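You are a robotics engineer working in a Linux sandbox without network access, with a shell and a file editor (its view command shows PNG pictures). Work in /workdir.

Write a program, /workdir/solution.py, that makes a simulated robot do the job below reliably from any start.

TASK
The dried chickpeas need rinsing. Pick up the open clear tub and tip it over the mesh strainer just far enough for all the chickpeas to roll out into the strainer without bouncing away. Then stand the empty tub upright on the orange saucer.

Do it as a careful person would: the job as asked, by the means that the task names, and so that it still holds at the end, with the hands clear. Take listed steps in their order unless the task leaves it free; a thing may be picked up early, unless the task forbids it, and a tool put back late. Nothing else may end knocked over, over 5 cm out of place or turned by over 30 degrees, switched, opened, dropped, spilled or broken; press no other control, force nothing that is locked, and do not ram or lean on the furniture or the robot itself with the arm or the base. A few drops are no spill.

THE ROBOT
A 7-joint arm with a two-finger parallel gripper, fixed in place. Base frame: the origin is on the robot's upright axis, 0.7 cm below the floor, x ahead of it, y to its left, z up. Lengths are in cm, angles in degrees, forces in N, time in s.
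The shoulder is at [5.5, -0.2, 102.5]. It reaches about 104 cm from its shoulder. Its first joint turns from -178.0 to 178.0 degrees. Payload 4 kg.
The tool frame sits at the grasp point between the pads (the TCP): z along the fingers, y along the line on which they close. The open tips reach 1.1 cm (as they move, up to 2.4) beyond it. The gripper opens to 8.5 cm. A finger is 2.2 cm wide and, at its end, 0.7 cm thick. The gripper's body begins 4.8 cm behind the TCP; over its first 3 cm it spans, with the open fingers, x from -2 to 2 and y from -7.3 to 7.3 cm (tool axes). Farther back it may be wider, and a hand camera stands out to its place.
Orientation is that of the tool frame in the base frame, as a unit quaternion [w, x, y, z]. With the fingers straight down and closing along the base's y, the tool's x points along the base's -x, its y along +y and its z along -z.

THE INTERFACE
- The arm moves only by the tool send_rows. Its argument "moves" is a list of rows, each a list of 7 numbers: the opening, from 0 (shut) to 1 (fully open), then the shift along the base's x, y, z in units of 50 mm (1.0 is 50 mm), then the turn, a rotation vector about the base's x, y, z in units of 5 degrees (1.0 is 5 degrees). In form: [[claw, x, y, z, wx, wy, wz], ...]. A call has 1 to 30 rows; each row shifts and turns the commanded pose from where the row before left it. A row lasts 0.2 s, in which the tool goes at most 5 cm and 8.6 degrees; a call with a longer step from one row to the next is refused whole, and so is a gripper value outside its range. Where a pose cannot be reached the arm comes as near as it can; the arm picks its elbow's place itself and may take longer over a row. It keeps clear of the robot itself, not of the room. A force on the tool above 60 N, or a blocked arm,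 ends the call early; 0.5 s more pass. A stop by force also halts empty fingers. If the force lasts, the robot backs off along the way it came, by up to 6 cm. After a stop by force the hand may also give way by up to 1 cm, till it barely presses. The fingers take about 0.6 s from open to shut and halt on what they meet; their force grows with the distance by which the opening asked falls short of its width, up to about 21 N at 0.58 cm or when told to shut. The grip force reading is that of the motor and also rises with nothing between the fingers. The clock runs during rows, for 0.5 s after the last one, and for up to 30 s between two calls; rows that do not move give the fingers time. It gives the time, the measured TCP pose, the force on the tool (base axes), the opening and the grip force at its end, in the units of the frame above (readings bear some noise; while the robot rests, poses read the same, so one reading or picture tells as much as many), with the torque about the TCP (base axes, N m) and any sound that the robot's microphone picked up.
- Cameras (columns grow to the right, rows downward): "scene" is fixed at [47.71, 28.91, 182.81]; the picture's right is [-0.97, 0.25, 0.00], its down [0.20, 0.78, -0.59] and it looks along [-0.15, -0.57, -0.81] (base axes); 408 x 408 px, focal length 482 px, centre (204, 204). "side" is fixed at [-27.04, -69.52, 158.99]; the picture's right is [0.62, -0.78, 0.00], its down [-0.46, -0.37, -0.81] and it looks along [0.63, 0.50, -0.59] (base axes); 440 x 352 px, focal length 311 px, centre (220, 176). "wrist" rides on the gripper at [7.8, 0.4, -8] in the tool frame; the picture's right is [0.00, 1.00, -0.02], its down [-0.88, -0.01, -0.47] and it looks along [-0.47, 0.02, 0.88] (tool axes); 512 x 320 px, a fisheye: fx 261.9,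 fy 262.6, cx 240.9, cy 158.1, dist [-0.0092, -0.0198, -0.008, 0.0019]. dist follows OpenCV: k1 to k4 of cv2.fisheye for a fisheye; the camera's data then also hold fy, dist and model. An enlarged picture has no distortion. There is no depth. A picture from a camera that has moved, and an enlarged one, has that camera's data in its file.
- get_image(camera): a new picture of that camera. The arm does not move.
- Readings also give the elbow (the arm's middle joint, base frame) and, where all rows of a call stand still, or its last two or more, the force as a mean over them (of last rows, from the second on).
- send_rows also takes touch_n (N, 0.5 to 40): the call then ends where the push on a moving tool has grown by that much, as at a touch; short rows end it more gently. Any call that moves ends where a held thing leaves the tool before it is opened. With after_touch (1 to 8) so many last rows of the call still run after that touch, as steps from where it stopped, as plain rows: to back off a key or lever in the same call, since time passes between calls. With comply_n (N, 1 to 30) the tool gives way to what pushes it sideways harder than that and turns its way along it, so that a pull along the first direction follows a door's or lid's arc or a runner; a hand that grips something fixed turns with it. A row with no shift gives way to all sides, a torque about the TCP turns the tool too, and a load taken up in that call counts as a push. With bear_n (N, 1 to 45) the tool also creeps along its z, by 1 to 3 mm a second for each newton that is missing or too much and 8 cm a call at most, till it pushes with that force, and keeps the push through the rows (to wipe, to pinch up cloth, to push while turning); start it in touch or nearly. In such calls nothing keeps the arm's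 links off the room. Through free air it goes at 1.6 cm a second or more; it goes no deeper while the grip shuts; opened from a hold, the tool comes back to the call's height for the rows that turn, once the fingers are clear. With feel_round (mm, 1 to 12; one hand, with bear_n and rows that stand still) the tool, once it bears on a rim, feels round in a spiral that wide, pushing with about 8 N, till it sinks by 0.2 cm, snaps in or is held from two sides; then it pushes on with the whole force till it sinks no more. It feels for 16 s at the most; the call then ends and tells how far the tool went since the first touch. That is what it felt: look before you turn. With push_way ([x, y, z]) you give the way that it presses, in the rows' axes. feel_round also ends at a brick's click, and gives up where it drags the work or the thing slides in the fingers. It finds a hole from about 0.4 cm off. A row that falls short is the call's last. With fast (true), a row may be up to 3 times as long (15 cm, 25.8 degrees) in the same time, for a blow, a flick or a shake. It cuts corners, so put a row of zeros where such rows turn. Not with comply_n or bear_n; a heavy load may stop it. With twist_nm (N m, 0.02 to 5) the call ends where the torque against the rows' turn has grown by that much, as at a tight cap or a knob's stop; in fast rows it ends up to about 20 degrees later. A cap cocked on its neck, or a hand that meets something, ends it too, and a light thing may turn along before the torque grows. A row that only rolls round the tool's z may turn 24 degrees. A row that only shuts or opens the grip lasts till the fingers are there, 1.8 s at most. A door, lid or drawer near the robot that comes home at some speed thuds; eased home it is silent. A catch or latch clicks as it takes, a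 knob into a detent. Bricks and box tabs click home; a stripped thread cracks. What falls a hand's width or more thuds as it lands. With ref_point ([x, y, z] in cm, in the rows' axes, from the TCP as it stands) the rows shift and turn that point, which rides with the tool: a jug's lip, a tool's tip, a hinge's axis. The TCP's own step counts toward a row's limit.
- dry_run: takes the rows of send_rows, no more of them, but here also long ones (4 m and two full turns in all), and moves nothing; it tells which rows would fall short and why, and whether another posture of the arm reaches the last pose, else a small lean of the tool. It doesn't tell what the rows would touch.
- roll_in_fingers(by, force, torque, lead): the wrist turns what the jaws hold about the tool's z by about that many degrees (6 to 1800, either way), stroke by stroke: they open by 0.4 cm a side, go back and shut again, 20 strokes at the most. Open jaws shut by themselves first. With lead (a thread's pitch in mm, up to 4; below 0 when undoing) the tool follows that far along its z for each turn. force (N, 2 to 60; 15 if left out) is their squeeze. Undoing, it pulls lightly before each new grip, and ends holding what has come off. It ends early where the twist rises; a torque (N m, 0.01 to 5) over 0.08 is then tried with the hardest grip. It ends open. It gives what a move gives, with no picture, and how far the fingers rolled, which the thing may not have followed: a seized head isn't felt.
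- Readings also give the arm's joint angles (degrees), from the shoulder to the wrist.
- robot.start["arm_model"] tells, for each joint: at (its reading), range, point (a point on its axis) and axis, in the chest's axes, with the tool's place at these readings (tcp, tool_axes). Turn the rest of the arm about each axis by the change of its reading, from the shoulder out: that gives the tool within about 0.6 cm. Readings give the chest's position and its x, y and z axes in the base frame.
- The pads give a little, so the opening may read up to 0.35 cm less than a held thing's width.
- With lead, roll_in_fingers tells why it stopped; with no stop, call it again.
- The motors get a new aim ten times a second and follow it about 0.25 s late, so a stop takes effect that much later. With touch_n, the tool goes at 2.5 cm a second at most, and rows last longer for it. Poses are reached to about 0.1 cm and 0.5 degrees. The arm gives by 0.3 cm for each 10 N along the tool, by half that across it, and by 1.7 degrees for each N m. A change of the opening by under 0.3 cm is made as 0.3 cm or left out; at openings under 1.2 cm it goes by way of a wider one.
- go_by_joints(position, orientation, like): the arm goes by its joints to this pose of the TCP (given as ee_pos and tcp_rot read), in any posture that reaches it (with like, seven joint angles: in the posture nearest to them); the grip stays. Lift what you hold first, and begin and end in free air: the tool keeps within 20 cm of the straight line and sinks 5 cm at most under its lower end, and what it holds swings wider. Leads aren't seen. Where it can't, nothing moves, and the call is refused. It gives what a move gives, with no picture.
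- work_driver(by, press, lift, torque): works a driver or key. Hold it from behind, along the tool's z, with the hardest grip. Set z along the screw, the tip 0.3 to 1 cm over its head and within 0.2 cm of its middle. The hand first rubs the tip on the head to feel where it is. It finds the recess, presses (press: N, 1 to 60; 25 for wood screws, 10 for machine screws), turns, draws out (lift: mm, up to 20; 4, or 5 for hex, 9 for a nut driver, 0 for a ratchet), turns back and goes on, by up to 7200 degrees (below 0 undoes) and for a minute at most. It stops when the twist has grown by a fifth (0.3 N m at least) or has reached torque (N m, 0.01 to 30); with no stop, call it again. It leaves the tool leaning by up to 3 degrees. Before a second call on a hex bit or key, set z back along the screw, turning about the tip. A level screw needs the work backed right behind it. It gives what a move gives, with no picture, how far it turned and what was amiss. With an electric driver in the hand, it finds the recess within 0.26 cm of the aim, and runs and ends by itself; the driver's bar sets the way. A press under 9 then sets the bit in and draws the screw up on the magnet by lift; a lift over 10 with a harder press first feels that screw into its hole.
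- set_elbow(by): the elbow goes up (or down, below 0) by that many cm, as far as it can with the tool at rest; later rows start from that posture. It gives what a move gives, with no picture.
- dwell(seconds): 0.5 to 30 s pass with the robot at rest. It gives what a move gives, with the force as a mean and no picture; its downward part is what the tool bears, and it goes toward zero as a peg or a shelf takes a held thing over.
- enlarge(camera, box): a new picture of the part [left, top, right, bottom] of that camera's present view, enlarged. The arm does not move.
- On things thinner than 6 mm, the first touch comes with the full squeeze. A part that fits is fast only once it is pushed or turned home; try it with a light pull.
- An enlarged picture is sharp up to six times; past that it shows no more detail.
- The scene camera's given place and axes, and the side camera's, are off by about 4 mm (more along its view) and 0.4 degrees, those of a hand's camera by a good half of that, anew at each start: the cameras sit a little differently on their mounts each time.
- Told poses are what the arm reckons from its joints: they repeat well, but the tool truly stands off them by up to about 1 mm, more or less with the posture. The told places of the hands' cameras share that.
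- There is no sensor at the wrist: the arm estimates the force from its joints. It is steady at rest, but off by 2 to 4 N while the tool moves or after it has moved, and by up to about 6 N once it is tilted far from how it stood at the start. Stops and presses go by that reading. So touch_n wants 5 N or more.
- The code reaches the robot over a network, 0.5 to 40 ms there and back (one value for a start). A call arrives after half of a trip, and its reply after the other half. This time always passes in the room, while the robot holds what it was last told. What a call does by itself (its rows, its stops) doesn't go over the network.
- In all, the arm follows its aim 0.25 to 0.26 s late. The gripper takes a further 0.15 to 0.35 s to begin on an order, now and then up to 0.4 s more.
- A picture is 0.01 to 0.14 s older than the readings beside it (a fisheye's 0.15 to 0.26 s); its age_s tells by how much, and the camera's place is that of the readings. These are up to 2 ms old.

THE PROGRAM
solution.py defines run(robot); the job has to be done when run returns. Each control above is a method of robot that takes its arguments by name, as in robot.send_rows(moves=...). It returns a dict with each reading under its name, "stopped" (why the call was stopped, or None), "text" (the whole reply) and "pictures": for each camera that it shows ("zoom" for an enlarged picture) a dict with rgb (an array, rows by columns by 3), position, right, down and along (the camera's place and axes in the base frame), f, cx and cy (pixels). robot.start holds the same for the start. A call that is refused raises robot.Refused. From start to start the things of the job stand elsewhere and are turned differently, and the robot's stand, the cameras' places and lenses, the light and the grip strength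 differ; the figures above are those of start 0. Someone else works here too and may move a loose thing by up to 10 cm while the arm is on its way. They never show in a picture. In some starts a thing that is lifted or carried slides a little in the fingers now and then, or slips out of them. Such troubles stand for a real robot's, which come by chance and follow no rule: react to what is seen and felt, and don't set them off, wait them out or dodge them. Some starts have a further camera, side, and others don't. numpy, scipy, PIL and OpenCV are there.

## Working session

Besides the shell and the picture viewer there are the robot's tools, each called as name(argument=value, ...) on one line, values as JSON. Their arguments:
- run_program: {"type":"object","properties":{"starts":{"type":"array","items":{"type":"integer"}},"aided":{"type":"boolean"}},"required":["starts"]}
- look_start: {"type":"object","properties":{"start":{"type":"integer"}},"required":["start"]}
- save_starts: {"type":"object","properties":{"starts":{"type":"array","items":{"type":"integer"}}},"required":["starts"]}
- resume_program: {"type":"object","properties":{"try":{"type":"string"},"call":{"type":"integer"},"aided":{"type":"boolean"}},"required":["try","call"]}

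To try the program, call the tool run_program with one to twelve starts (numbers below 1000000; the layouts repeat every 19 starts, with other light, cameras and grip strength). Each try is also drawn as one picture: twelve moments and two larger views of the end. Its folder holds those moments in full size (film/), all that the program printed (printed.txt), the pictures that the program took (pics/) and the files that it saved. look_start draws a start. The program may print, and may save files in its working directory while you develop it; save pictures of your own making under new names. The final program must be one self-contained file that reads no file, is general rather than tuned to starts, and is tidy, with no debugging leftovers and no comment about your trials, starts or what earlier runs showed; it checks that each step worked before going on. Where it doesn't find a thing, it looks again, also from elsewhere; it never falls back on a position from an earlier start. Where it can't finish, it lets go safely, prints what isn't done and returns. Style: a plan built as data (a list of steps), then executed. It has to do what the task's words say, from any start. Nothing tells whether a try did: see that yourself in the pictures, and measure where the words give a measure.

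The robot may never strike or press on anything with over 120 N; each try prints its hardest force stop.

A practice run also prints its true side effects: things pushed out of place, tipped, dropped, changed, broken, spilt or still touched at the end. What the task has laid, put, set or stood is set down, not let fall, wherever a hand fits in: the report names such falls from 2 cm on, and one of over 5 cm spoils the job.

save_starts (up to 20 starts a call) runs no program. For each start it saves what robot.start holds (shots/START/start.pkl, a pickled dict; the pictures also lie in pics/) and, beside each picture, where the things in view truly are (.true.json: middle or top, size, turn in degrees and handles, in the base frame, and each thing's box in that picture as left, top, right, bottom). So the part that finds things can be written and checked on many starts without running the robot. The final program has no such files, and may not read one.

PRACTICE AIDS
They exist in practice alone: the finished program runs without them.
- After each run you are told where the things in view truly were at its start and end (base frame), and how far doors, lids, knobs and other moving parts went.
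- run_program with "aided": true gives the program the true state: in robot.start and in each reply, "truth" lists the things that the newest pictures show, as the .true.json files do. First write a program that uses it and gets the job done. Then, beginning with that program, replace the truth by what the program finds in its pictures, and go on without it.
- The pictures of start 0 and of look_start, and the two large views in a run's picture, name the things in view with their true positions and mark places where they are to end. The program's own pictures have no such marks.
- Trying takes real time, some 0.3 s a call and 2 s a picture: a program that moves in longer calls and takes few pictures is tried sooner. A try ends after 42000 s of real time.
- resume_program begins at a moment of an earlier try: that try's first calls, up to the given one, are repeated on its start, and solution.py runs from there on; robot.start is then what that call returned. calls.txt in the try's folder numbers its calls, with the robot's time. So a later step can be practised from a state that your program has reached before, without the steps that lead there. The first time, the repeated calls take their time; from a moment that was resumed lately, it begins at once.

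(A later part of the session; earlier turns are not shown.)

View /workdir/dev/scene_a.png

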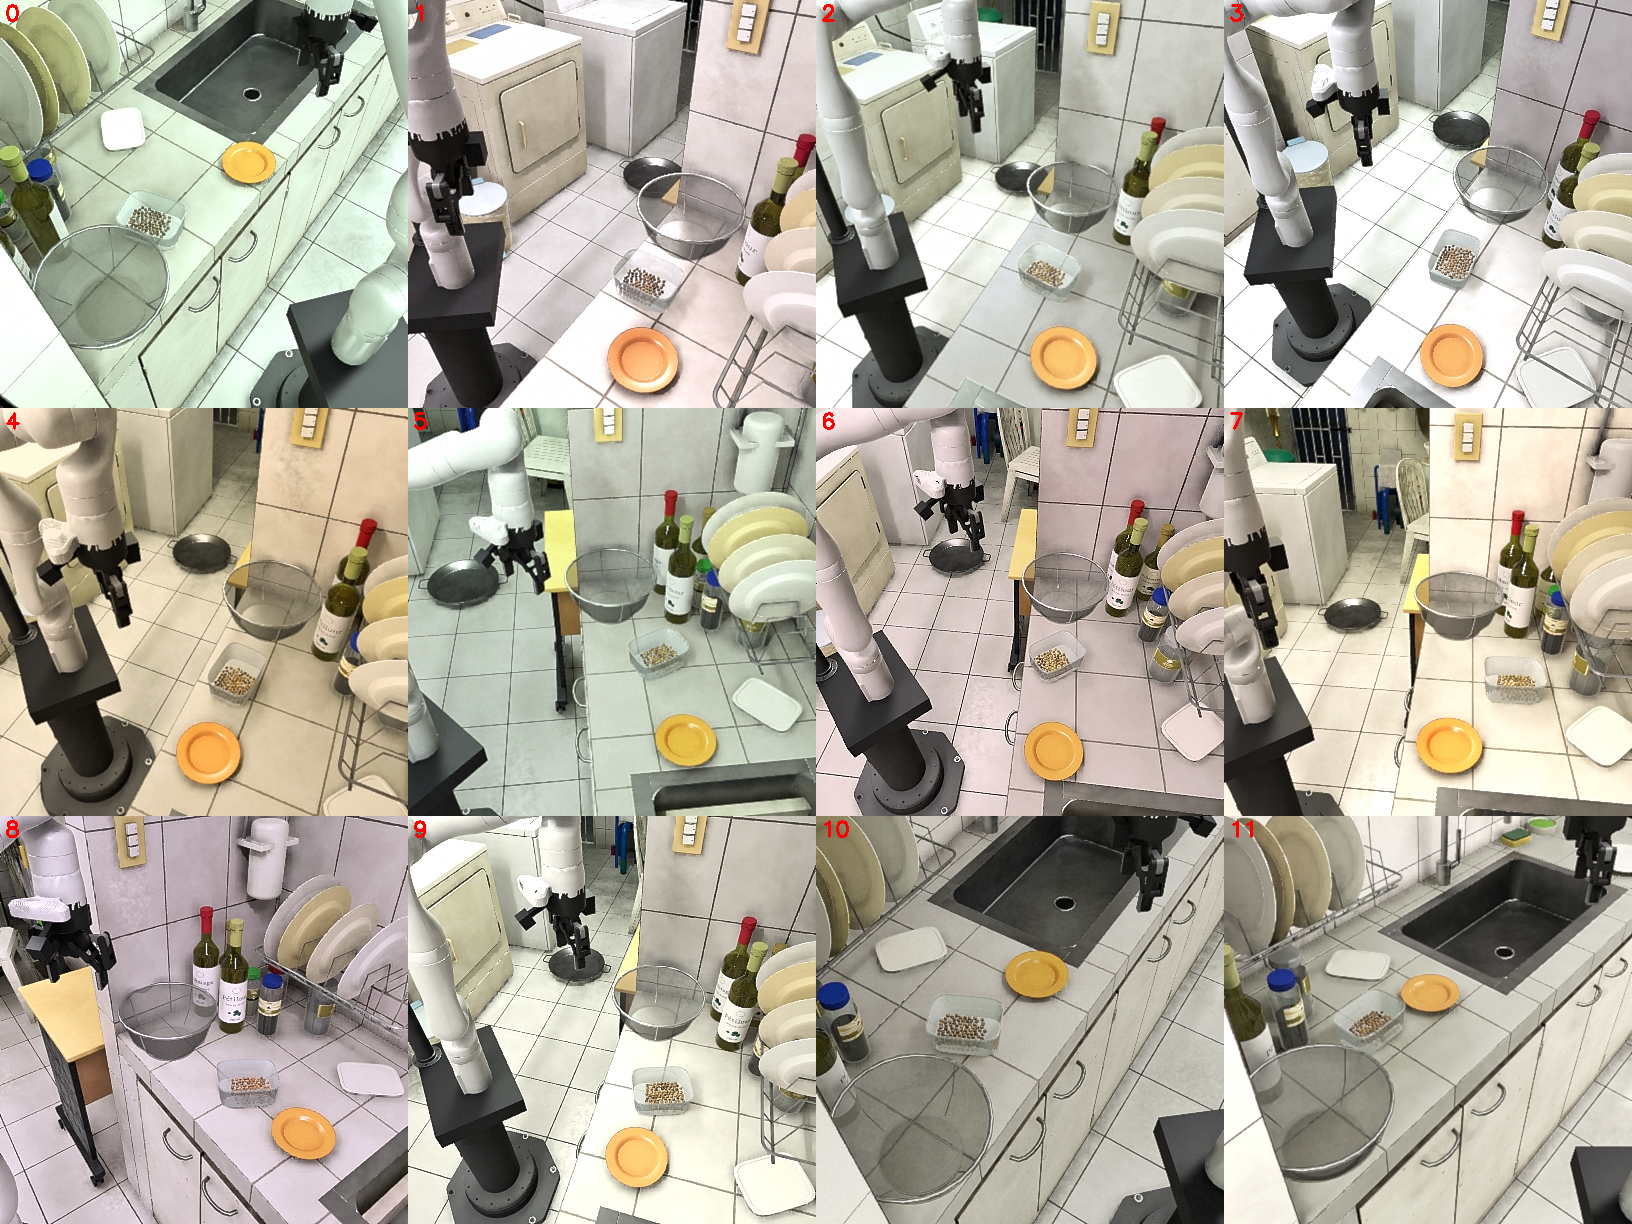

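View /workdir/dev/scene_b.png

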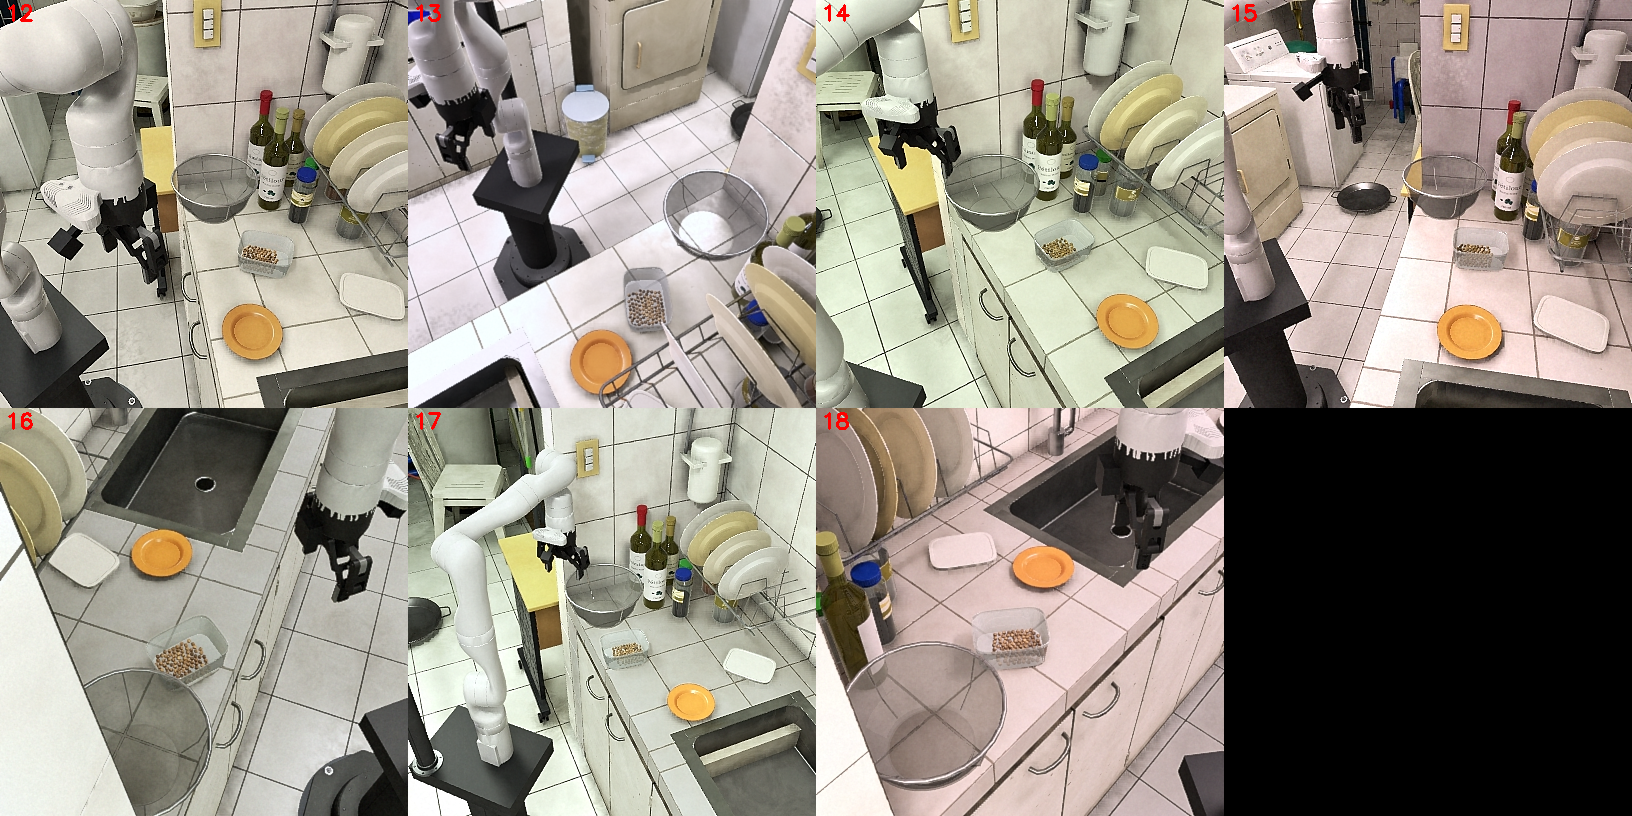

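View /workdir/dev/wrist_a.png

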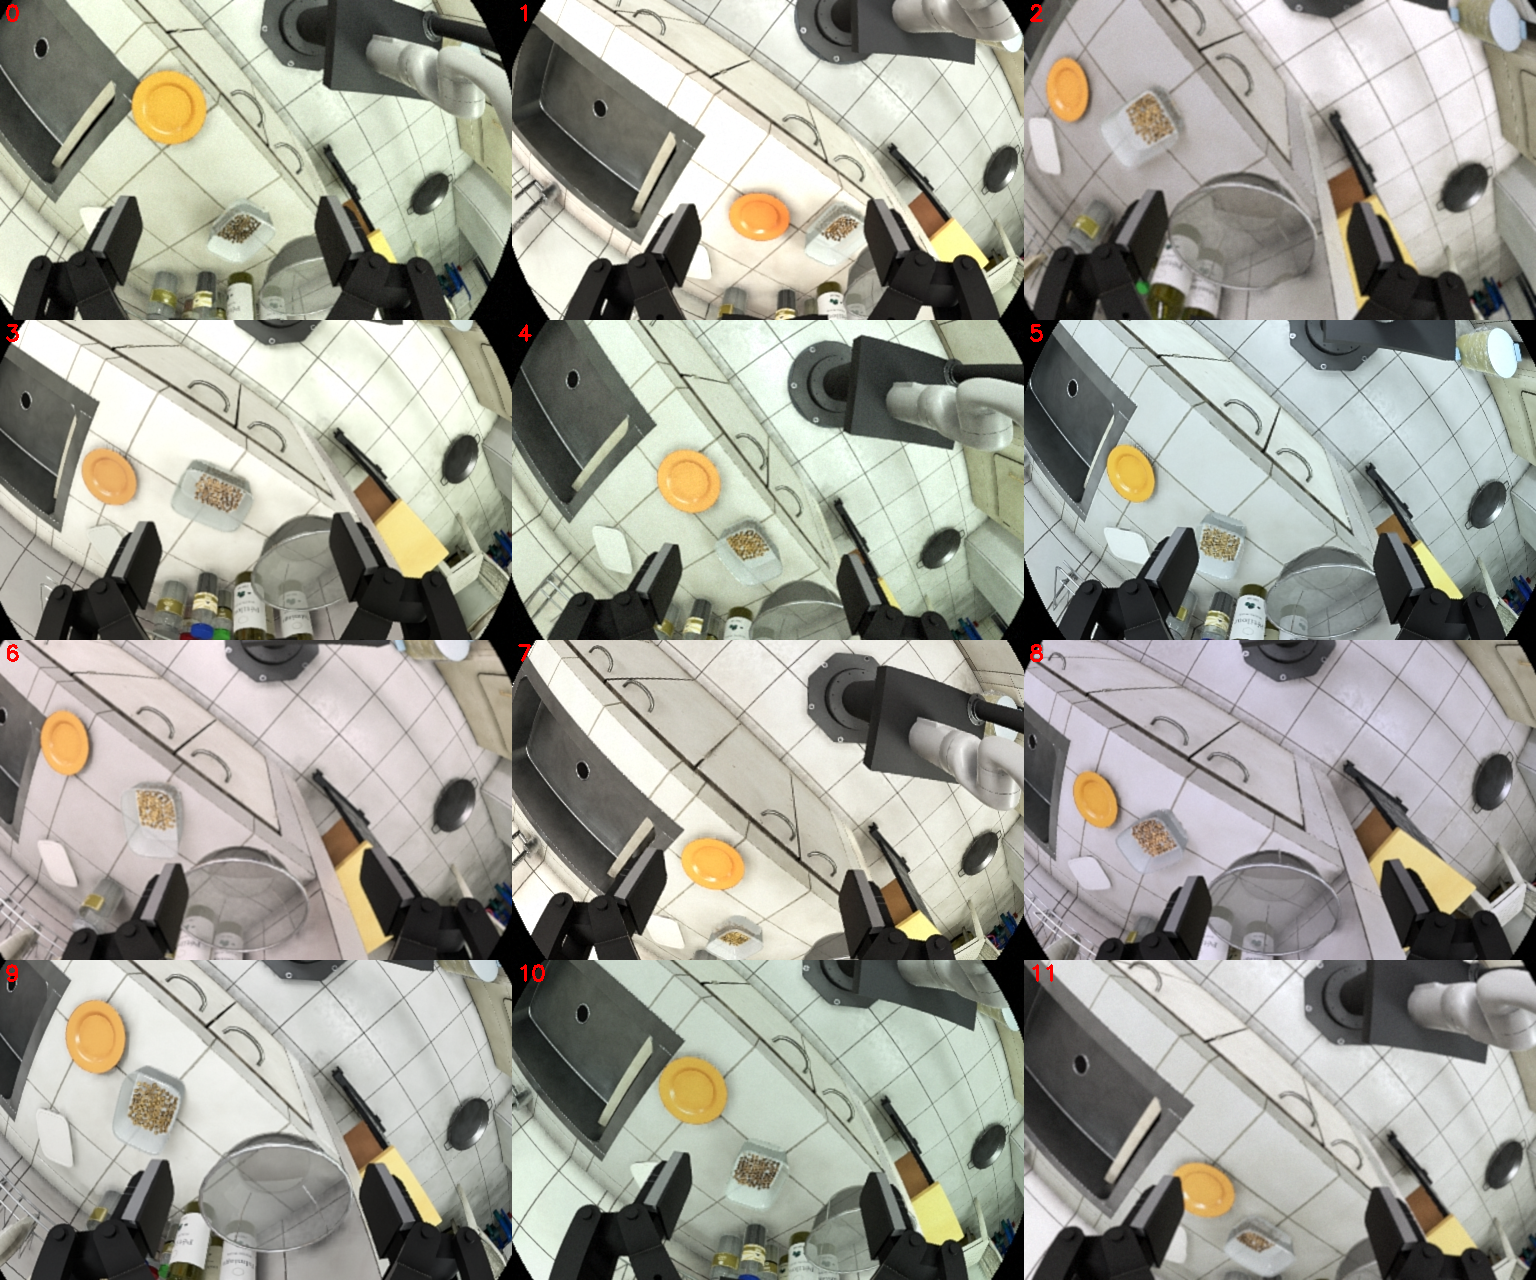

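```bash
cd /workdir; cat > dev/lib0.py <<'E'
import numpy as np, cv2, pickle
from scipy.spatial.transform import Rotation as Rot
def rot_of(r):
    w,x,y,z=r['tcp_rot']; return Rot.from_quat([x,y,z,w])
def down(az):
    a=np.radians(az); x=np.array([np.cos(a),np.sin(a),0]); z=np.array([0,0,-1.])
    return Rot.from_matrix(np.c_[x,np.cross(z,x),z])
def project(c,P):
    d=np.asarray(P,float)-c['position']; x,y,z=d@c['right'],d@c['down'],d@c['along']
    if c.get('model')=='fisheye':
        r=np.hypot(x,y)+1e-9; t=np.arctan2(r,z); k=c['dist']
        s=t*(1+k[0]*t**2+k[1]*t**4+k[2]*t**6+k[3]*t**8)/r
        return np.stack([c['cx']+c['f']*x*s,c['cy']+c['fy']*y*s],-1)
    return np.stack([c['cx']+c['f']*x/z,c['cy']+c['f']*y/z],-1)
class Arm:
    def __init__(s,robot):
        s.r=robot; s.last=robot.start; s.p=np.array(s.last['ee_pos']); s.R=rot_of(s.last); s.g=1.0
    def go(s,p,R=None,g=None,v=4.0,w=8.0,**kw):
        R=s.R if R is None else R; g=s.g if g is None else g
        d=np.array(p)-s.p; rv=np.degrees((R*s.R.inv()).as_rotvec())
        n=max(1,int(np.ceil(max(np.linalg.norm(d)/v,np.linalg.norm(rv)/w))))
        rows=[[g,*(d/n/5),*(rv/n/5)]]*n
        for i in range(0,n,30):
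            s.last=s.r.send_rows(moves=[list(map(float,r)) for r in rows[i:i+30]],**kw)
        s.p=np.array(p,float); s.R=R; s.g=g
        if s.last['stopped']:
            s.p=np.array(s.last['ee_pos']); s.R=rot_of(s.last)
        print('go',np.round(p,1),'->',s.last['ee_pos'],s.last['stopped'],s.last['joint angles'],s.last['contact_force'],s.last['grip_width'],s.last['finger_force'])
        return s.last
def zoom_at(robot,cam,c,P,half):
    u,v=project(c,P); h,w=c['rgb'].shape[:2]
    u=np.clip(u,half,w-half); v=np.clip(v,half,h-half)
    return robot.enlarge(camera=cam,box=[int(u-half),int(v-half),int(u+half),int(v+half)])
E
cp dev/lib0.py solution.py; cat >> solution.py <<'E'
def run(robot):
    st=robot.start; print(st['truth'])
    tr=st['truth']; tr=tr['things'] if isinstance(tr,dict) else tr
    T={t['name']:t for t in tr}
    tub=np.array(T['food tub']['centre']); S=np.array(T['mesh strainer']['centre']); sa=np.array(T['saucer']['centre'])
    a=Arm(robot)
    for cam in ('scene','side'):
        c=st['pictures'][cam]
        r=zoom_at(robot,cam,c,tub,40); print(r['text']); print({k:(v if k!='rgb' else v.shape) for k,v in r['pictures']['zoom'].items()})
        zoom_at(robot,cam,c,a.p+[0,0,8],60)
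    zoom_at(robot,'side',st['pictures']['side'],S,45)
    zoom_at(robot,'side',st['pictures']['side'],sa,35)
    r=a.go([tub[0]-8,tub[1],tub[2]+22]); print(r['text'], list(r['pictures']), list(r))
    r=robot.get_image(camera='wrist'); print(r['text'], list(r))
    c=r['pictures']['wrist']
    r=zoom_at(robot,'wrist',c,tub,90); print(r['text']); print({k:(v if k!='rgb' else v.shape) for k,v in r['pictures']['zoom'].items()})
    r=a.go([tub[0]-2,tub[1],tub[2]+12])
    r=robot.get_image(camera='wrist')
    c=r['pictures']['wrist']
    r=zoom_at(robot,'wrist',c,tub,130)
    print(robot.dry_run(moves=[[1,0,0,2,0,0,0],[1,20,0,2,0,0,0]]))
E
```

```text
(no output)
```

run_program(starts=[0], aided=true)

```text
start 0: the program ran to its end; ended at 4 s after 13 calls; force stops 0; side effects: none; picture: runs/002_start0/film.png
truly, at the start (base frame, cm): food tub middle [44.5, -34.5, 90.0], turned 144.0 degrees; mesh strainer middle [57.1, -16.8, 93.0], turned -34.0 degrees; saucer middle [16.8, -47.5, 87.7], turned -153.0 degrees
truly, at the end (base frame, cm): food tub middle [44.5, -34.5, 90.0], turned 144.0 degrees; mesh strainer middle [57.1, -16.8, 93.0], turned -34.0 degrees; saucer middle [16.8, -47.5, 87.7], turned -153.0 degrees; wine bottle middle [67.3, -34.0, 103.6], turned -22.0 degrees; peppercorn jar middle [66.0, -43.7, 95.9], turned -53.0 degrees; melamine plate middle [58.1, -59.3, 118.6], turned -50.0 degrees; salt jar middle [68.1, -56.1, 95.1], turned -123.0 degrees; wine bottle middle [75.2, -24.6, 103.6], turned -98.0 degrees; melamine plate middle [65.1, -53.8, 119.4], turned -48.0 degrees; melamine plate middle [68.5, -51.2, 120.2], turned -49.0 degrees; melamine plate middle [51.2, -65.0, 118.6], turned -50.0 degrees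; bay leaf jar middle [76.9, -41.3, 94.4], turned -117.0 degrees; lid middle [46.7, -68.4, 87.3], turned -92.0 degrees; wine bottle middle [82.2, -33.4, 100.4], turned -60.0 degrees; annatto jar middle [82.7, -49.6, 92.9], turned -59.0 degrees
5, 6.4, 75.1, -3.1, 77.6, -133.9] [0.2, -0.4, 0.2] 8.51 0.0
{'stopped': None, 'text': 'would fall short: row 2 (row 2: joint 6 at its end (1 is at the shoulder); short by 87.5 cm and 0.0 degrees; no clear posture reaches the last pose from here)', 'would fall short': 'row 2 (row 2: joint 6 at its end (1 is at the shoulder); short by 87.5 cm and 0.0 degrees; no clear posture reaches the last pose from here)', 'truth': [{'name': 'food tub', 'centre': [44.5, -34.5, 90.0], 'size': [14.6, 10.8, 6.2], 'yaw': 144.0, 'tilt': 0, 'foot_top_z': [86.9, 93.1]}, {'name': 'mesh strainer', 'centre': [57.1, -16.8, 93.0], 'size': [25.4, 24.8, 12.3], 'yaw': -34.0, 'tilt': 0, 'foot_top_z': [86.9, 99.1]}, {'name': 'saucer', 'centre': [16.8, -47.5, 87.7], 'size': [14.0, 14.0, 1.8], 'yaw': -153.0, 'tilt': 0, 'foot_top_z': [86.9, 88.6]}, {'name': 'wine bottle', 'centre': [67.3, -34.0, 103.6], 'size': [7.6, 7.6, 33.5], 'yaw': -22.0, 'tilt': 0, 'foot_top_z': [86.9, 120.4]}, {'name': 'peppercorn jar', 'centre': [66.0, -43.7, 95.9], 'size': [6.2, 6.2, 18.0], 'yaw': -53.0, 'tilt': 0, 'foot_top_z': [86.9, 104.9]}, {'name': 'melamine plate', 'centre': [58.1, -59.3, 118.6], 'size': [22.4, 22.4, 2.0], 'yaw': -50.0, 'tilt': 76, 'foot_top_z': [106.8, 130.5]}, {'name': 'salt jar', 'centre': [68.1, -56.1, 95.1], 'size': [8.0, 8.0, 16.5], 'yaw': -123.0, 'tilt': 0, 'foot_top_z': [86.9, 103.4]}, {'name': 'wine bottle', 'centre': [75.2, -24.6, 103.6], 'size': [7.6, 7.6, 33.5], 'yaw': -98.0, 'tilt': 0, 'foot_top_z': [86.9, 120.4]}, {'name': 'melamine plate', 'centre': [65.1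, -53.8, 119.4], 'size': [23.6, 23.6, 2.0], 'yaw': -48.0, 'tilt': 76, 'foot_top_z': [105.9, 132.8]}, {'name': 'melamine plate', 'centre': [68.5, -51.2, 120.2], 'size': [25.0, 25.0, 2.0], 'yaw': -49.0, 'tilt': 76, 'foot_top_z': [106.1, 134.3]}, {'name': 'melamine plate', 'centre': [51.2, -65.0, 118.6], 'size': [22.4, 22.4, 2.0], 'yaw': -50.0, 'tilt': 76, 'foot_top_z': [106.7, 130.6]}, {'name': 'bay leaf jar', 'centre': [76.9, -41.3, 94.4], 'size': [5.6, 5.6, 15.0], 'yaw': -117.0, 'tilt': 0, 'foot_top_z': [86.9, 101.9]}, {'name': 'lid', 'centre': [46.7, -68.4, 87.3], 'size': [15.7, 11.6, 1.0], 'yaw': -92.0, 'tilt': 0, 'foot_top_z': [86.9, 87.8]}, {'name': 'wine bottle', 'centre': [82.2, -33.4, 100.4], 'size': [7.6, 7.6, 27.0], 'yaw': -60.0, 'tilt': 0, 'foot_top_z': [86.9, 113.9]}, {'name': 'annatto jar', 'centre': [82.7, -49.6, 92.9], 'size': [7.0, 7.0, 12.0], 'yaw': -59.0, 'tilt': 0, 'foot_top_z': [86.9, 98.9]}], 'pictures': {}}
```

```bash
cd /workdir; ls runs/002_start0 runs/002_start0/*/; cut -c1-700 runs/002_start0/printed.txt; cat runs/002_start0/calls.txt
```

```text
runs/002_start0:
calls.txt
film
film.png
pics
printed.txt
solution.py

runs/002_start0/film/:
00_0s.png
01_0s.png
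02_0s.png
03_0s.png
04_0s.png
05_0s.png
06_4s.png
07_4s.png
08_4s.png
09_4s.png
10_4s.png
11_4s.png

runs/002_start0/pics/:
000_scene.json
000_scene.png
000_side.json
000_side.png
000_wrist.json
000_wrist.png
001_zoom.json
001_zoom.png
002_zoom.json
002_zoom.png
003_zoom.json
003_zoom.png
004_zoom.json
004_zoom.png
005_zoom.json
005_zoom.png
006_zoom.json
006_zoom.png
008_wrist.json
008_wrist.png
009_zoom.json
009_zoom.png
011_wrist.json
011_wrist.png
012_zoom.json
012_zoom.png
[{'name': 'food tub', 'centre': [44.5, -34.5, 90.0], 'size': [14.6, 10.8, 6.2], 'yaw': 144.0, 'tilt': 0, 'foot_top_z': [86.9, 93.1]}, {'name': 'mesh strainer', 'centre': [57.1, -16.8, 93.0], 'size': [25.4, 24.8, 12.3], 'yaw': -34.0, 'tilt': 0, 'foot_top_z': [86.9, 99.1]}, {'name': 'saucer', 'centre': [16.8, -47.5, 87.7], 'size': [14.0, 14.0, 1.8], 'yaw': -153.0, 'tilt': 0, 'foot_top_z': [86.9, 88.6]}]
5.10 times; it has an f, cx and cy of its own
{'position': array([ 47.71,  28.91, 182.81]), 'right': array([-0.9676,  0.2527,  0.    ]), 'down': array([ 0.2044,  0.7828, -0.5877]), 'along': array([-0.1485, -0.5686, -0.8091]), 'f': 2457.9, 'cx': 489.6, 'cy': 112.2, 'age_s': 0.042, 'rgb': (408, 408, 3)}
4.40 times; it has an f, cx and cy of its own
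{'position': array([-27.04, -69.52, 158.99]), 'right': array([ 0.6203, -0.7843,  0.    ]), 'down': array([-0.4648, -0.3676, -0.8055]), 'along': array([ 0.6318,  0.4996, -0.5926]), 'f': 1369.3, 'cx': -0.0, 'cy': 52.8, 'age_s': 0.085, 'rgb': (352, 440, 3)}
go [ 36.5 -34.5 112. ] -> [36.36, -34.47, 112.12] None [-44.5, 20.1, 6.8, 68.0, -2.4, 92.0, -129.2] [1.1, 0.3, -1.5] 8.51 0.0
t: 3.0
ee_pos: [36.36, -34.47, 112.12]
tcp_rot: [0.001, 0.0, 1.0, 0.001]
contact_force: [1.1, 0.3, -1.5]
moment: [0.17, -0.05, 0.26]
grip_width: 8.51
finger_force: 0.0
joint angles: [-44.5, 20.1, 6.8, 68.0, -2.4, 92.0, -129.2]
elbow: [16.0, -10.6, 142.0]
joints allow a turn about the tool's z of: [50.0, -350.0]
chest position: [-0.01, -0.02, 102.48]
chest axes: [[1.0, 0.0, 0.0001], [0.0, 1.0, 0.0], [-0.0001, 0.0, 1.0]] [] ['stopped', 'text', 't', 'ee_pos', 'tcp_rot', 'contact_force', 'moment', 'grip_width', 'finger_force', 'joint angles', 'elbow', "joints allow a turn about the tool's z of", 'chest position', 'chest axes', 'truth', 'pictures']
taken ['stopped', 'text', 'taken', 'truth', 'pictures']
2.59 times; it has an f, cx and cy of its own
{'position': array([ 28.64, -34.15, 120.17]), 'right': array([-0.0048,  0.9997,  0.0219]), 'down': array([ 0.8797, -0.0063,  0.4755]), 'along': array([ 0.4755,  0.0215, -0.8795]), 'f': 678.0, 'cx': 283.3, 'cy': 265.5, 'age_s': 0.202, 'rgb': (512, 512, 3)}
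go [ 42.5 -34.5 102. ] -> [42.37, -34.48, 102.02] None [-39.8, 27.5, 6.4, 75.1, -3.1, 77.6, -133.9] [0.2, -0.4, 0.2] 8.51 0.0
{'stopped': None, 'text': 'would fall short: row 2 (row 2: joint 6 at its end (1 is at the shoulder); short by 87.5 cm and 0.0 degrees; no clear posture reaches the last pose from here)', 'would fall short': 'row 2 (row 2: joint 6 at its end (1 is at the shoulder); short by 87.5 cm and 0.0 degrees; no clear posture reaches the last pose from here)', 'truth': [{'name': 'food tub', 'centre': [44.5, -34.5, 90.0], 'size': [14.6, 10.8, 6.2], 'yaw': 144.0, 'tilt': 0, 'foot_top_z': [86.9, 93.1]}, {'name': 'mesh strainer', 'centre': [57.1, -16.8, 93.0], 'size': [25.4, 24.8, 12.3], 'yaw': -34.0, 'tilt': 0, 'foot_top_z': [86.9, 99.1]}, {'name': 'saucer', 'centre': [16.8, -47.5, 87.7], 'size': [14.0, 1
1 0.0 s enlarge
2 0.1 s enlarge
3 0.1 s enlarge
4 0.1 s enlarge
5 0.1 s enlarge
6 0.1 s enlarge
7 3.0 s send_rows
8 3.0 s get_image
9 3.1 s enlarge
10 4.3 s send_rows
11 4.4 s get_image
12 4.4 s enlarge
13 4.4 s dry_run
```

View /workdir/runs/002_start0/film.png

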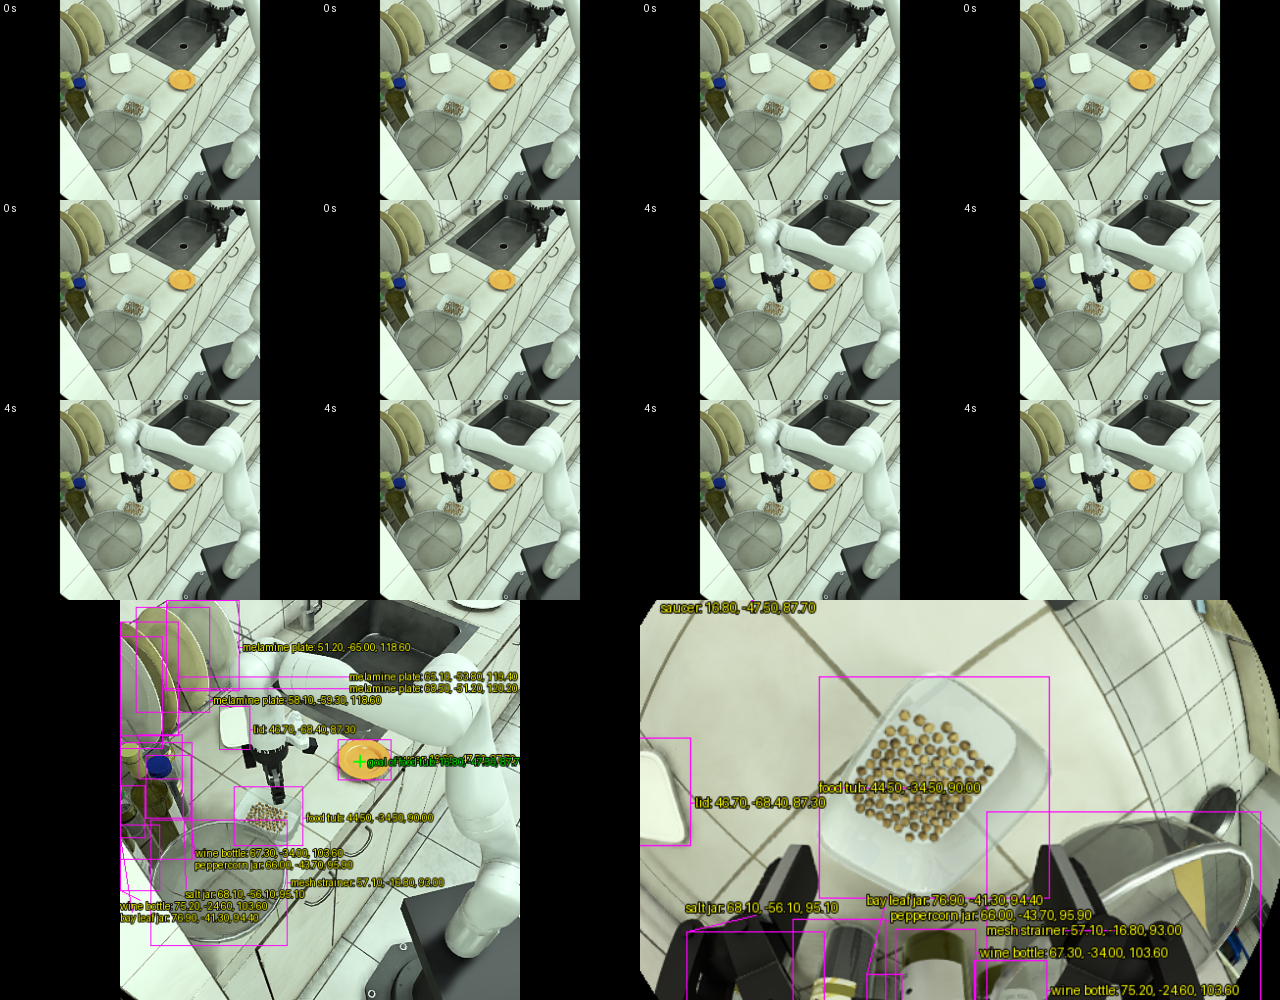

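```bash
cd /workdir; cat > dev/mont.py <<'E'
import sys,cv2,numpy as np,os
out=sys.argv[1]; cols=int(sys.argv[2]); W=int(sys.argv[3]); fs=sys.argv[4:]
ims=[]
for f in fs:
    im=cv2.imread(f); s=W/im.shape[1]; im=cv2.resize(im,None,fx=s,fy=s,interpolation=cv2.INTER_CUBIC if s>1 else cv2.INTER_AREA)
    lab=f.split('/')[1].split('_start')[-1]+' '+os.path.basename(f)[:-4] if f.count('/')>1 else os.path.basename(f)
    cv2.putText(im,lab,(3,14),0,0.45,(0,0,255),1); ims.append(im[:,:W])
rows=[]
for i in range(0,len(ims),cols):
    r=ims[i:i+cols]; H=max(x.shape[0] for x in r)
    row=np.zeros((H,W*cols,3),np.uint8)
    for j,x in enumerate(r): row[:x.shape[0],j*W:j*W+x.shape[1]]=x
    rows.append(row)
cv2.imwrite(out,np.vstack(rows))
E
python3 dev/mont.py dev/m.png 3 520 runs/002_start0/pics/00[1-9]*.png runs/002_start0/pics/012_zoom.png
```

```text
(no output)
```

View /workdir/dev/m.png

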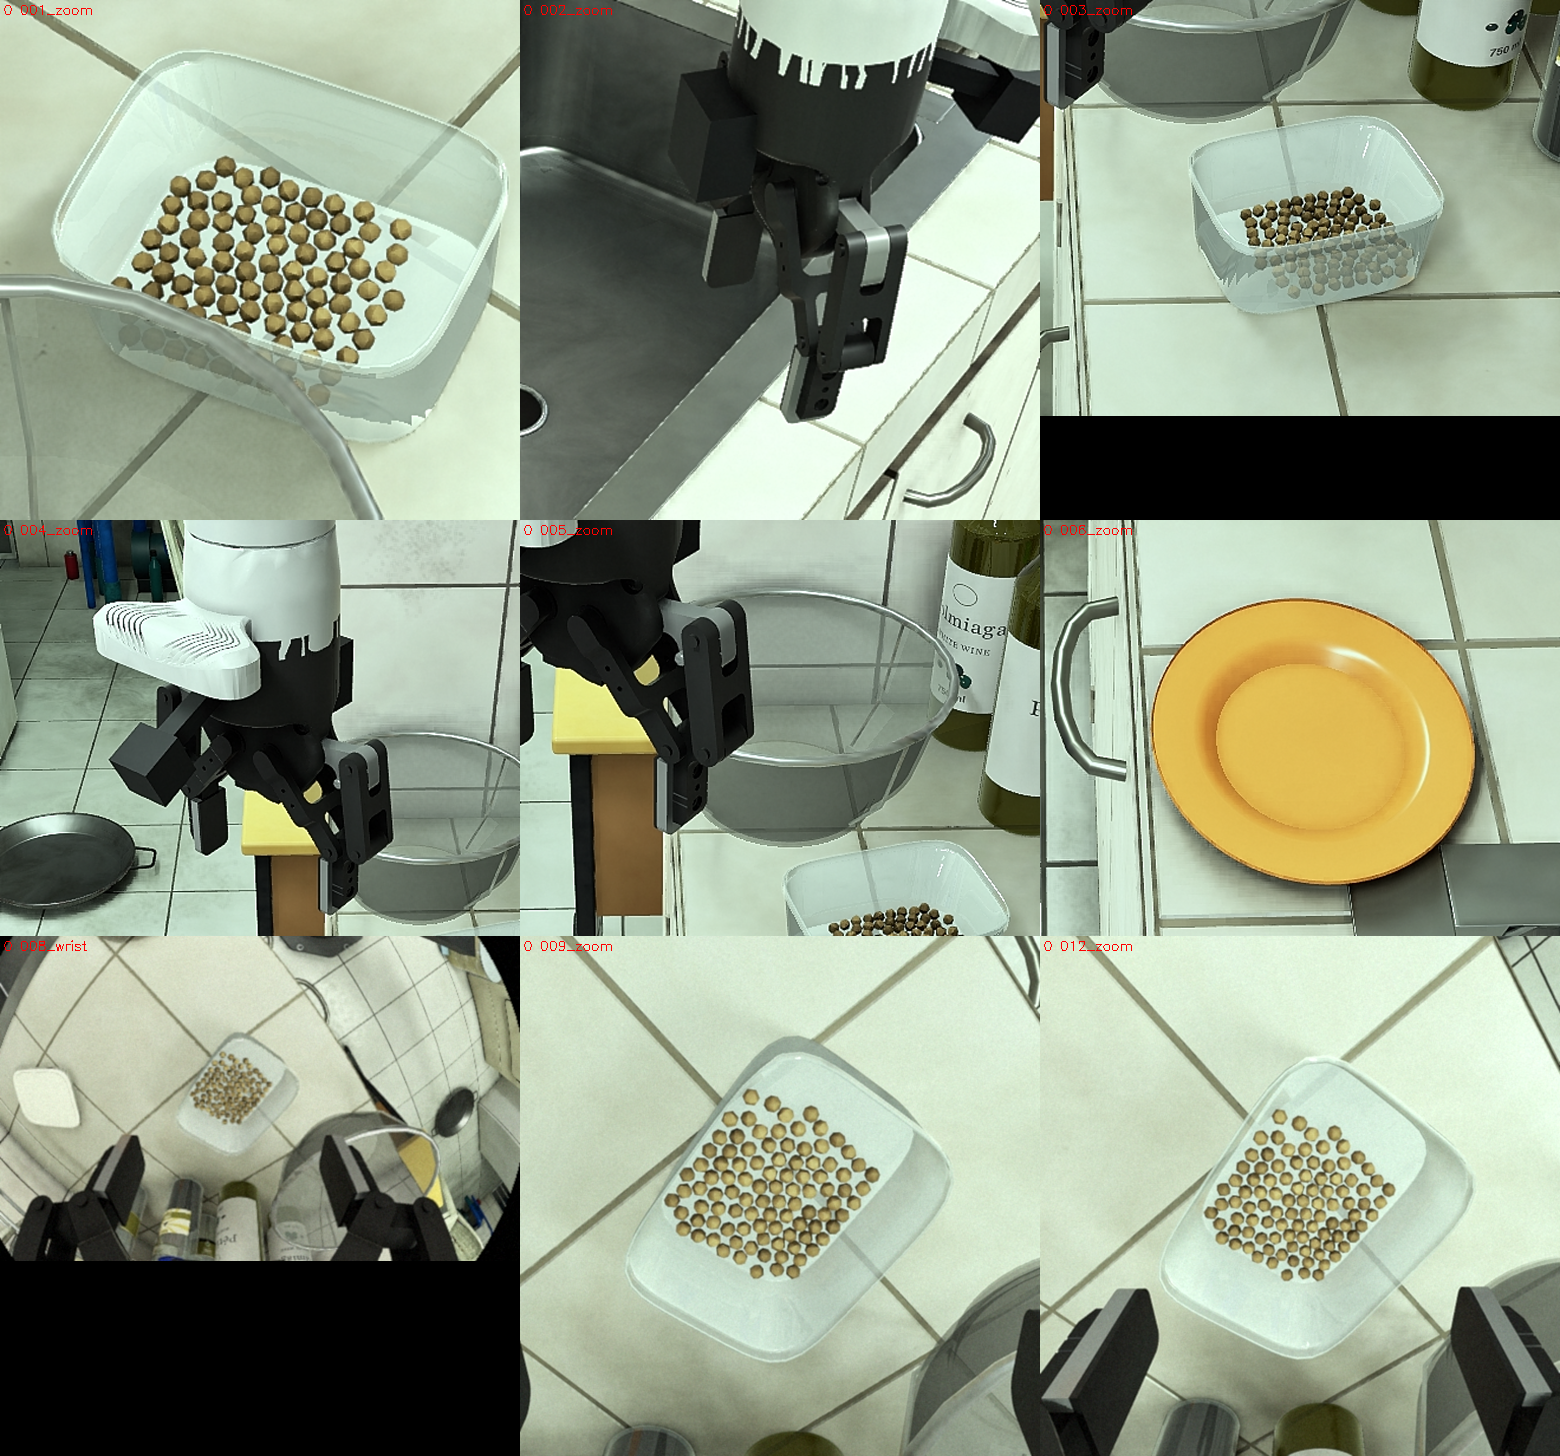

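```bash
cd /workdir; cp dev/lib0.py solution.py; cat >> solution.py <<'E'
def unit(az): return np.array([np.cos(np.radians(az)),np.sin(np.radians(az)),0])
def wrap(a): return (a+180)%360-180
Z=np.array([0,0,1.])
def run(robot):
    st=robot.start
    T={t['name']:t for t in st['truth']}
    tub=np.array(T['food tub']['centre']); S=np.array(T['mesh strainer']['centre']); sa=np.array(T['saucer']['centre'])
    z0,zr=T['food tub']['foot_top_z']; zs=T['mesh strainer']['foot_top_z'][1]; yaw=T['food tub']['yaw']
    a=Arm(robot)
    def look(P,h=45,w=True):
        zoom_at(robot,'side',st['pictures']['side'],P,h)
        zoom_at(robot,'scene',st['pictures']['scene'],P,h+20)
        if w: robot.get_image(camera='wrist')
    beta=np.degrees(np.arctan2(S[1],S[0]))
    pour_cam=beta-90+20
    cam=min((wrap(yaw),wrap(yaw+180)),key=lambda c:abs(wrap(c-pour_cam)))
    d=unit(cam-90)
    g=tub-d*4.95; g[2]=zr-1.0
    a.go([g[0],g[1],zr+14],down(cam),g=0.4)
    a.go(g+3*Z)
    a.go(g,v=1,touch_n=8)
    look(g,30)
    a.go(g,g=0); a.go(g)
    look(g,30)
    a.go(g+4*Z,v=0.7)
    look(g+4*Z,30); print([t for t in robot.get_image(camera='scene')['truth'] if 'tub' in t['name']])
    a.go([g[0],g[1],zs+8],v=2)
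    d=unit(pour_cam-90); R0=down(pour_cam); ax=np.cross(Z,d)
    lip=d*10.35+Z*1.0
    def pose(th):
        Q=Rot.from_rotvec(ax*np.radians(th))
        L=np.array([S[0],S[1],zs])+d*np.interp(th,[0,30,60,80,120],[6,4.5,2,0,-1])+Z*np.interp(th,[0,30,60,80,120],[9,4,-1,-2.5,-0.5])
        return L-Q.apply(lip),Q*R0
    a.go(*pose(0),v=2,w=5)
    for th in (30,60,70,80,90,100):
        a.go(*pose(th),v=2,w=4 if th<=60 else 1)
        look(S+8*Z,55)
    for th in (80,60,30,0): a.go(*pose(th),v=2,w=6)
    print([t for t in robot.get_image(camera='scene')['truth'] if 'tub' in t['name']])
    p=sa-d*4.95; p[2]=T['saucer']['foot_top_z'][1]+5.2
    a.go([p[0],p[1],a.p[2]])
    a.go(p+2*Z)
    look(p,30)
    a.go(p-1.5*Z,v=0.25,touch_n=6)
    look(p,30)
    a.go(a.p,g=0.35); a.go(a.p); a.go(a.p+12*Z,v=2)
    look(p,30);print([t for t in robot.get_image(camera='scene')['truth'] if 'tub' in t['name']])
E
```

```text
(no output)
```

run_program(starts=[5], aided=true)

```text
start 5: the program ran to its end; ended at 46 s after 63 calls; force stops 0; side effects: none; picture: runs/003_start5/film.png
truly, at the start (base frame, cm): food tub middle [59.6, -35.8, 90.2], turned 160.0 degrees; mesh strainer middle [68.2, -11.9, 93.2], turned -55.0 degrees; saucer middle [43.7, -56.0, 87.9], turned -121.0 degrees
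truly, at the end (base frame, cm): food tub middle [49.0, -39.7, 90.2], turned 115.0 degrees; mesh strainer middle [65.8, -9.0, 93.2], turned -53.0 degrees; saucer middle [43.7, -56.0, 87.9], turned -121.0 degrees; melamine plate middle [74.1, -54.3, 118.8], turned -43.0 degrees; melamine plate middle [67.9, -60.8, 118.8], turned -43.0 degrees; wine bottle middle [77.8, -29.2, 103.8], turned -101.0 degrees; melamine plate middle [80.3, -48.0, 119.6], turned -41.0 degrees; peppercorn jar middle [81.2, -38.3, 96.0], turned -120.0 degrees; melamine plate middle [83.3, -45.0, 120.4], turned -42.0 degrees; salt jar middle [83.0, -50.5, 95.3], turned -76.0 degrees; lid middle [65.8, -65.1, 87.5], turned -92.0 degrees; bay leaf jar middle [87.2, -31.0, 94.5], turned -100.0 degrees; wine bottle middle [85.8, -18.5, 103.8], turned -138.0 degrees; annatto jar middle [92.6, -41.5, 93.1], turned -113.0 degrees; wine bottle middle [94.8, -25.7, 100.5], turned -53.0 degrees
truly, parts that move: bottom light switch turns from 0 (shut) to 20 (open) degrees: 20 at the start, 20 to 20 on the way, 20 at the end; middle light switch turns from 0 (shut) to 20 (open) degrees: 20 at the start, 20 to 20 on the way, 20 at the end; top light switch turns from 0 (shut) to 20 (open) degrees: 20 at the start, 20 to 20 on the way, 20 at the end
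 1.1, -0.4, 118.0, -34.1] [0.0, -1.4, -1.5] 0.33 17.8
go [ 73.1 -11.  107.6] -> [67.66, -20.38, 108.1] None [-27.2, 29.6, -1.8, 67.8, -18.2, 59.2, -20.4] [-1.6, -1.3, 5.7] 0.81 20.4
go [ 72.2 -11.2 106.8] -> [66.69, -20.65, 106.59] None [-64.0, 30.1, -41.2, 100.8, -64.1, 19.9, 38.0] [0.9, -1.1, -1.5] 0.33 17.4
go [ 71.6 -11.3 106.9] -> [66.46, -20.41, 106.87] None [-75.1, 39.3, -55.6, 108.3, -107.6, 18.1, 90.1] [1.5, -0.6, -1.6] 0.27 17.3
go [ 70.9 -11.4 106.8] -> [65.7, -20.52, 106.72] None [-73.2, 41.9, -47.9, 114.1, -121.4, 36.3, 107.9] [2.2, 1.7, -2.3] 0.27 18.0
go [ 69.4 -11.7 107.6] -> [64.16, -20.76, 107.6] None [-75.2, 47.9, -47.1, 117.9, -122.9, 49.6, 117.2] [2.4, 1.5, -3.4] 0.27 17.7
go [ 67.9 -12.  108.2] -> [62.72, -21.09, 108.17] None [-76.3, 56.0, -47.1, 119.6, -121.1, 61.1, 125.1] [1.8, 2.4, -2.2] 0.27 17.0
go [ 70.9 -11.4 106.8] -> [65.76, -20.51, 106.82] None [-73.4, 42.1, -48.4, 113.9, -121.3, 35.8, 107.6] [0.3, 2.5, -1.8] 0.27 17.3
go [ 72.2 -11.2 106.8] -> [66.99, -20.26, 106.8] None [-65.1, 31.1, -43.1, 100.9, -65.7, 19.6, 39.6] [1.6, 1.9, -2.3] 0.33 17.6
go [ 73.1 -11.  107.6] -> [67.88, -20.08, 107.54] None [-24.7, 29.4, 2.5, 69.4, -21.8, 58.0, -18.1] [0.6, 0.0, -2.6] 0.27 17.7
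go [ 72.5 -11.1 107.3] -> [67.27, -20.13, 107.3] None [-18.2, 59.8, 7.6, 2.3, -7.6, 117.4, -34.1] [0.5, -0.4, 0.8] 0.27 17.2
[{'name': 'food tub', 'centre': [62.6, -22.2, 105.3], 'size': [14.6, 10.8, 6.2], 'yaw': 128.0, 'tilt': 47, 'foot_top_z': [97.5, 113.0]}]
go [ 48.6 -55.1 107.3] -> [55.19, -42.04, 107.13] None [-40.5, 59.9, 8.2, 2.3, -8.2, 117.1, -12.0] [0.5, 0.0, -0.9] 0.27 17.4
go [ 48.6 -55.1  96. ] -> [55.16, -41.94, 95.86] None [-37.8, 51.2, 8.6, 42.5, -6.8, 85.9, -9.2] [0.3, -0.1, 0.9] 0.33 17.1
go [ 48.6 -55.1  92.5] -> [55.18, -41.95, 95.79] stopped in row 4: the force on the tool changed by as much as was asked; the commanded pose now lies on the row's line, as far along as the tool got [-37.8, 51.4, 8.6, 42.4, -6.8, 85.9, -9.3] [0.7, -0.5, 1.4] 0.33 17.8
go [ 55.2 -42.   95.8] -> [55.17, -41.96, 95.67] None [-37.7, 51.4, 8.6, 42.6, -6.8, 85.7, -9.3] [0.3, -1.1, 0.9] 3.0 0.0
go [ 55.2 -42.   95.8] -> [55.18, -41.96, 95.7] None [-37.7, 51.4, 8.6, 42.6, -6.8, 85.7, -9.3] [0.3, -1.0, 0.7] 3.0 0.0
go [ 55.2 -42.  107.8] -> [55.06, -42.01, 107.59] None [-40.4, 59.3, 8.6, 2.8, -8.3, 117.0, -11.8] [1.3, 0.3, 0.4] 3.0 0.2
[{'name': 'food tub', 'centre': [49.0, -39.7, 90.2], 'size': [14.6, 10.8, 6.2], 'yaw': 115.0, 'tilt': 0, 'foot_top_z': [87.0, 93.3]}]
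```

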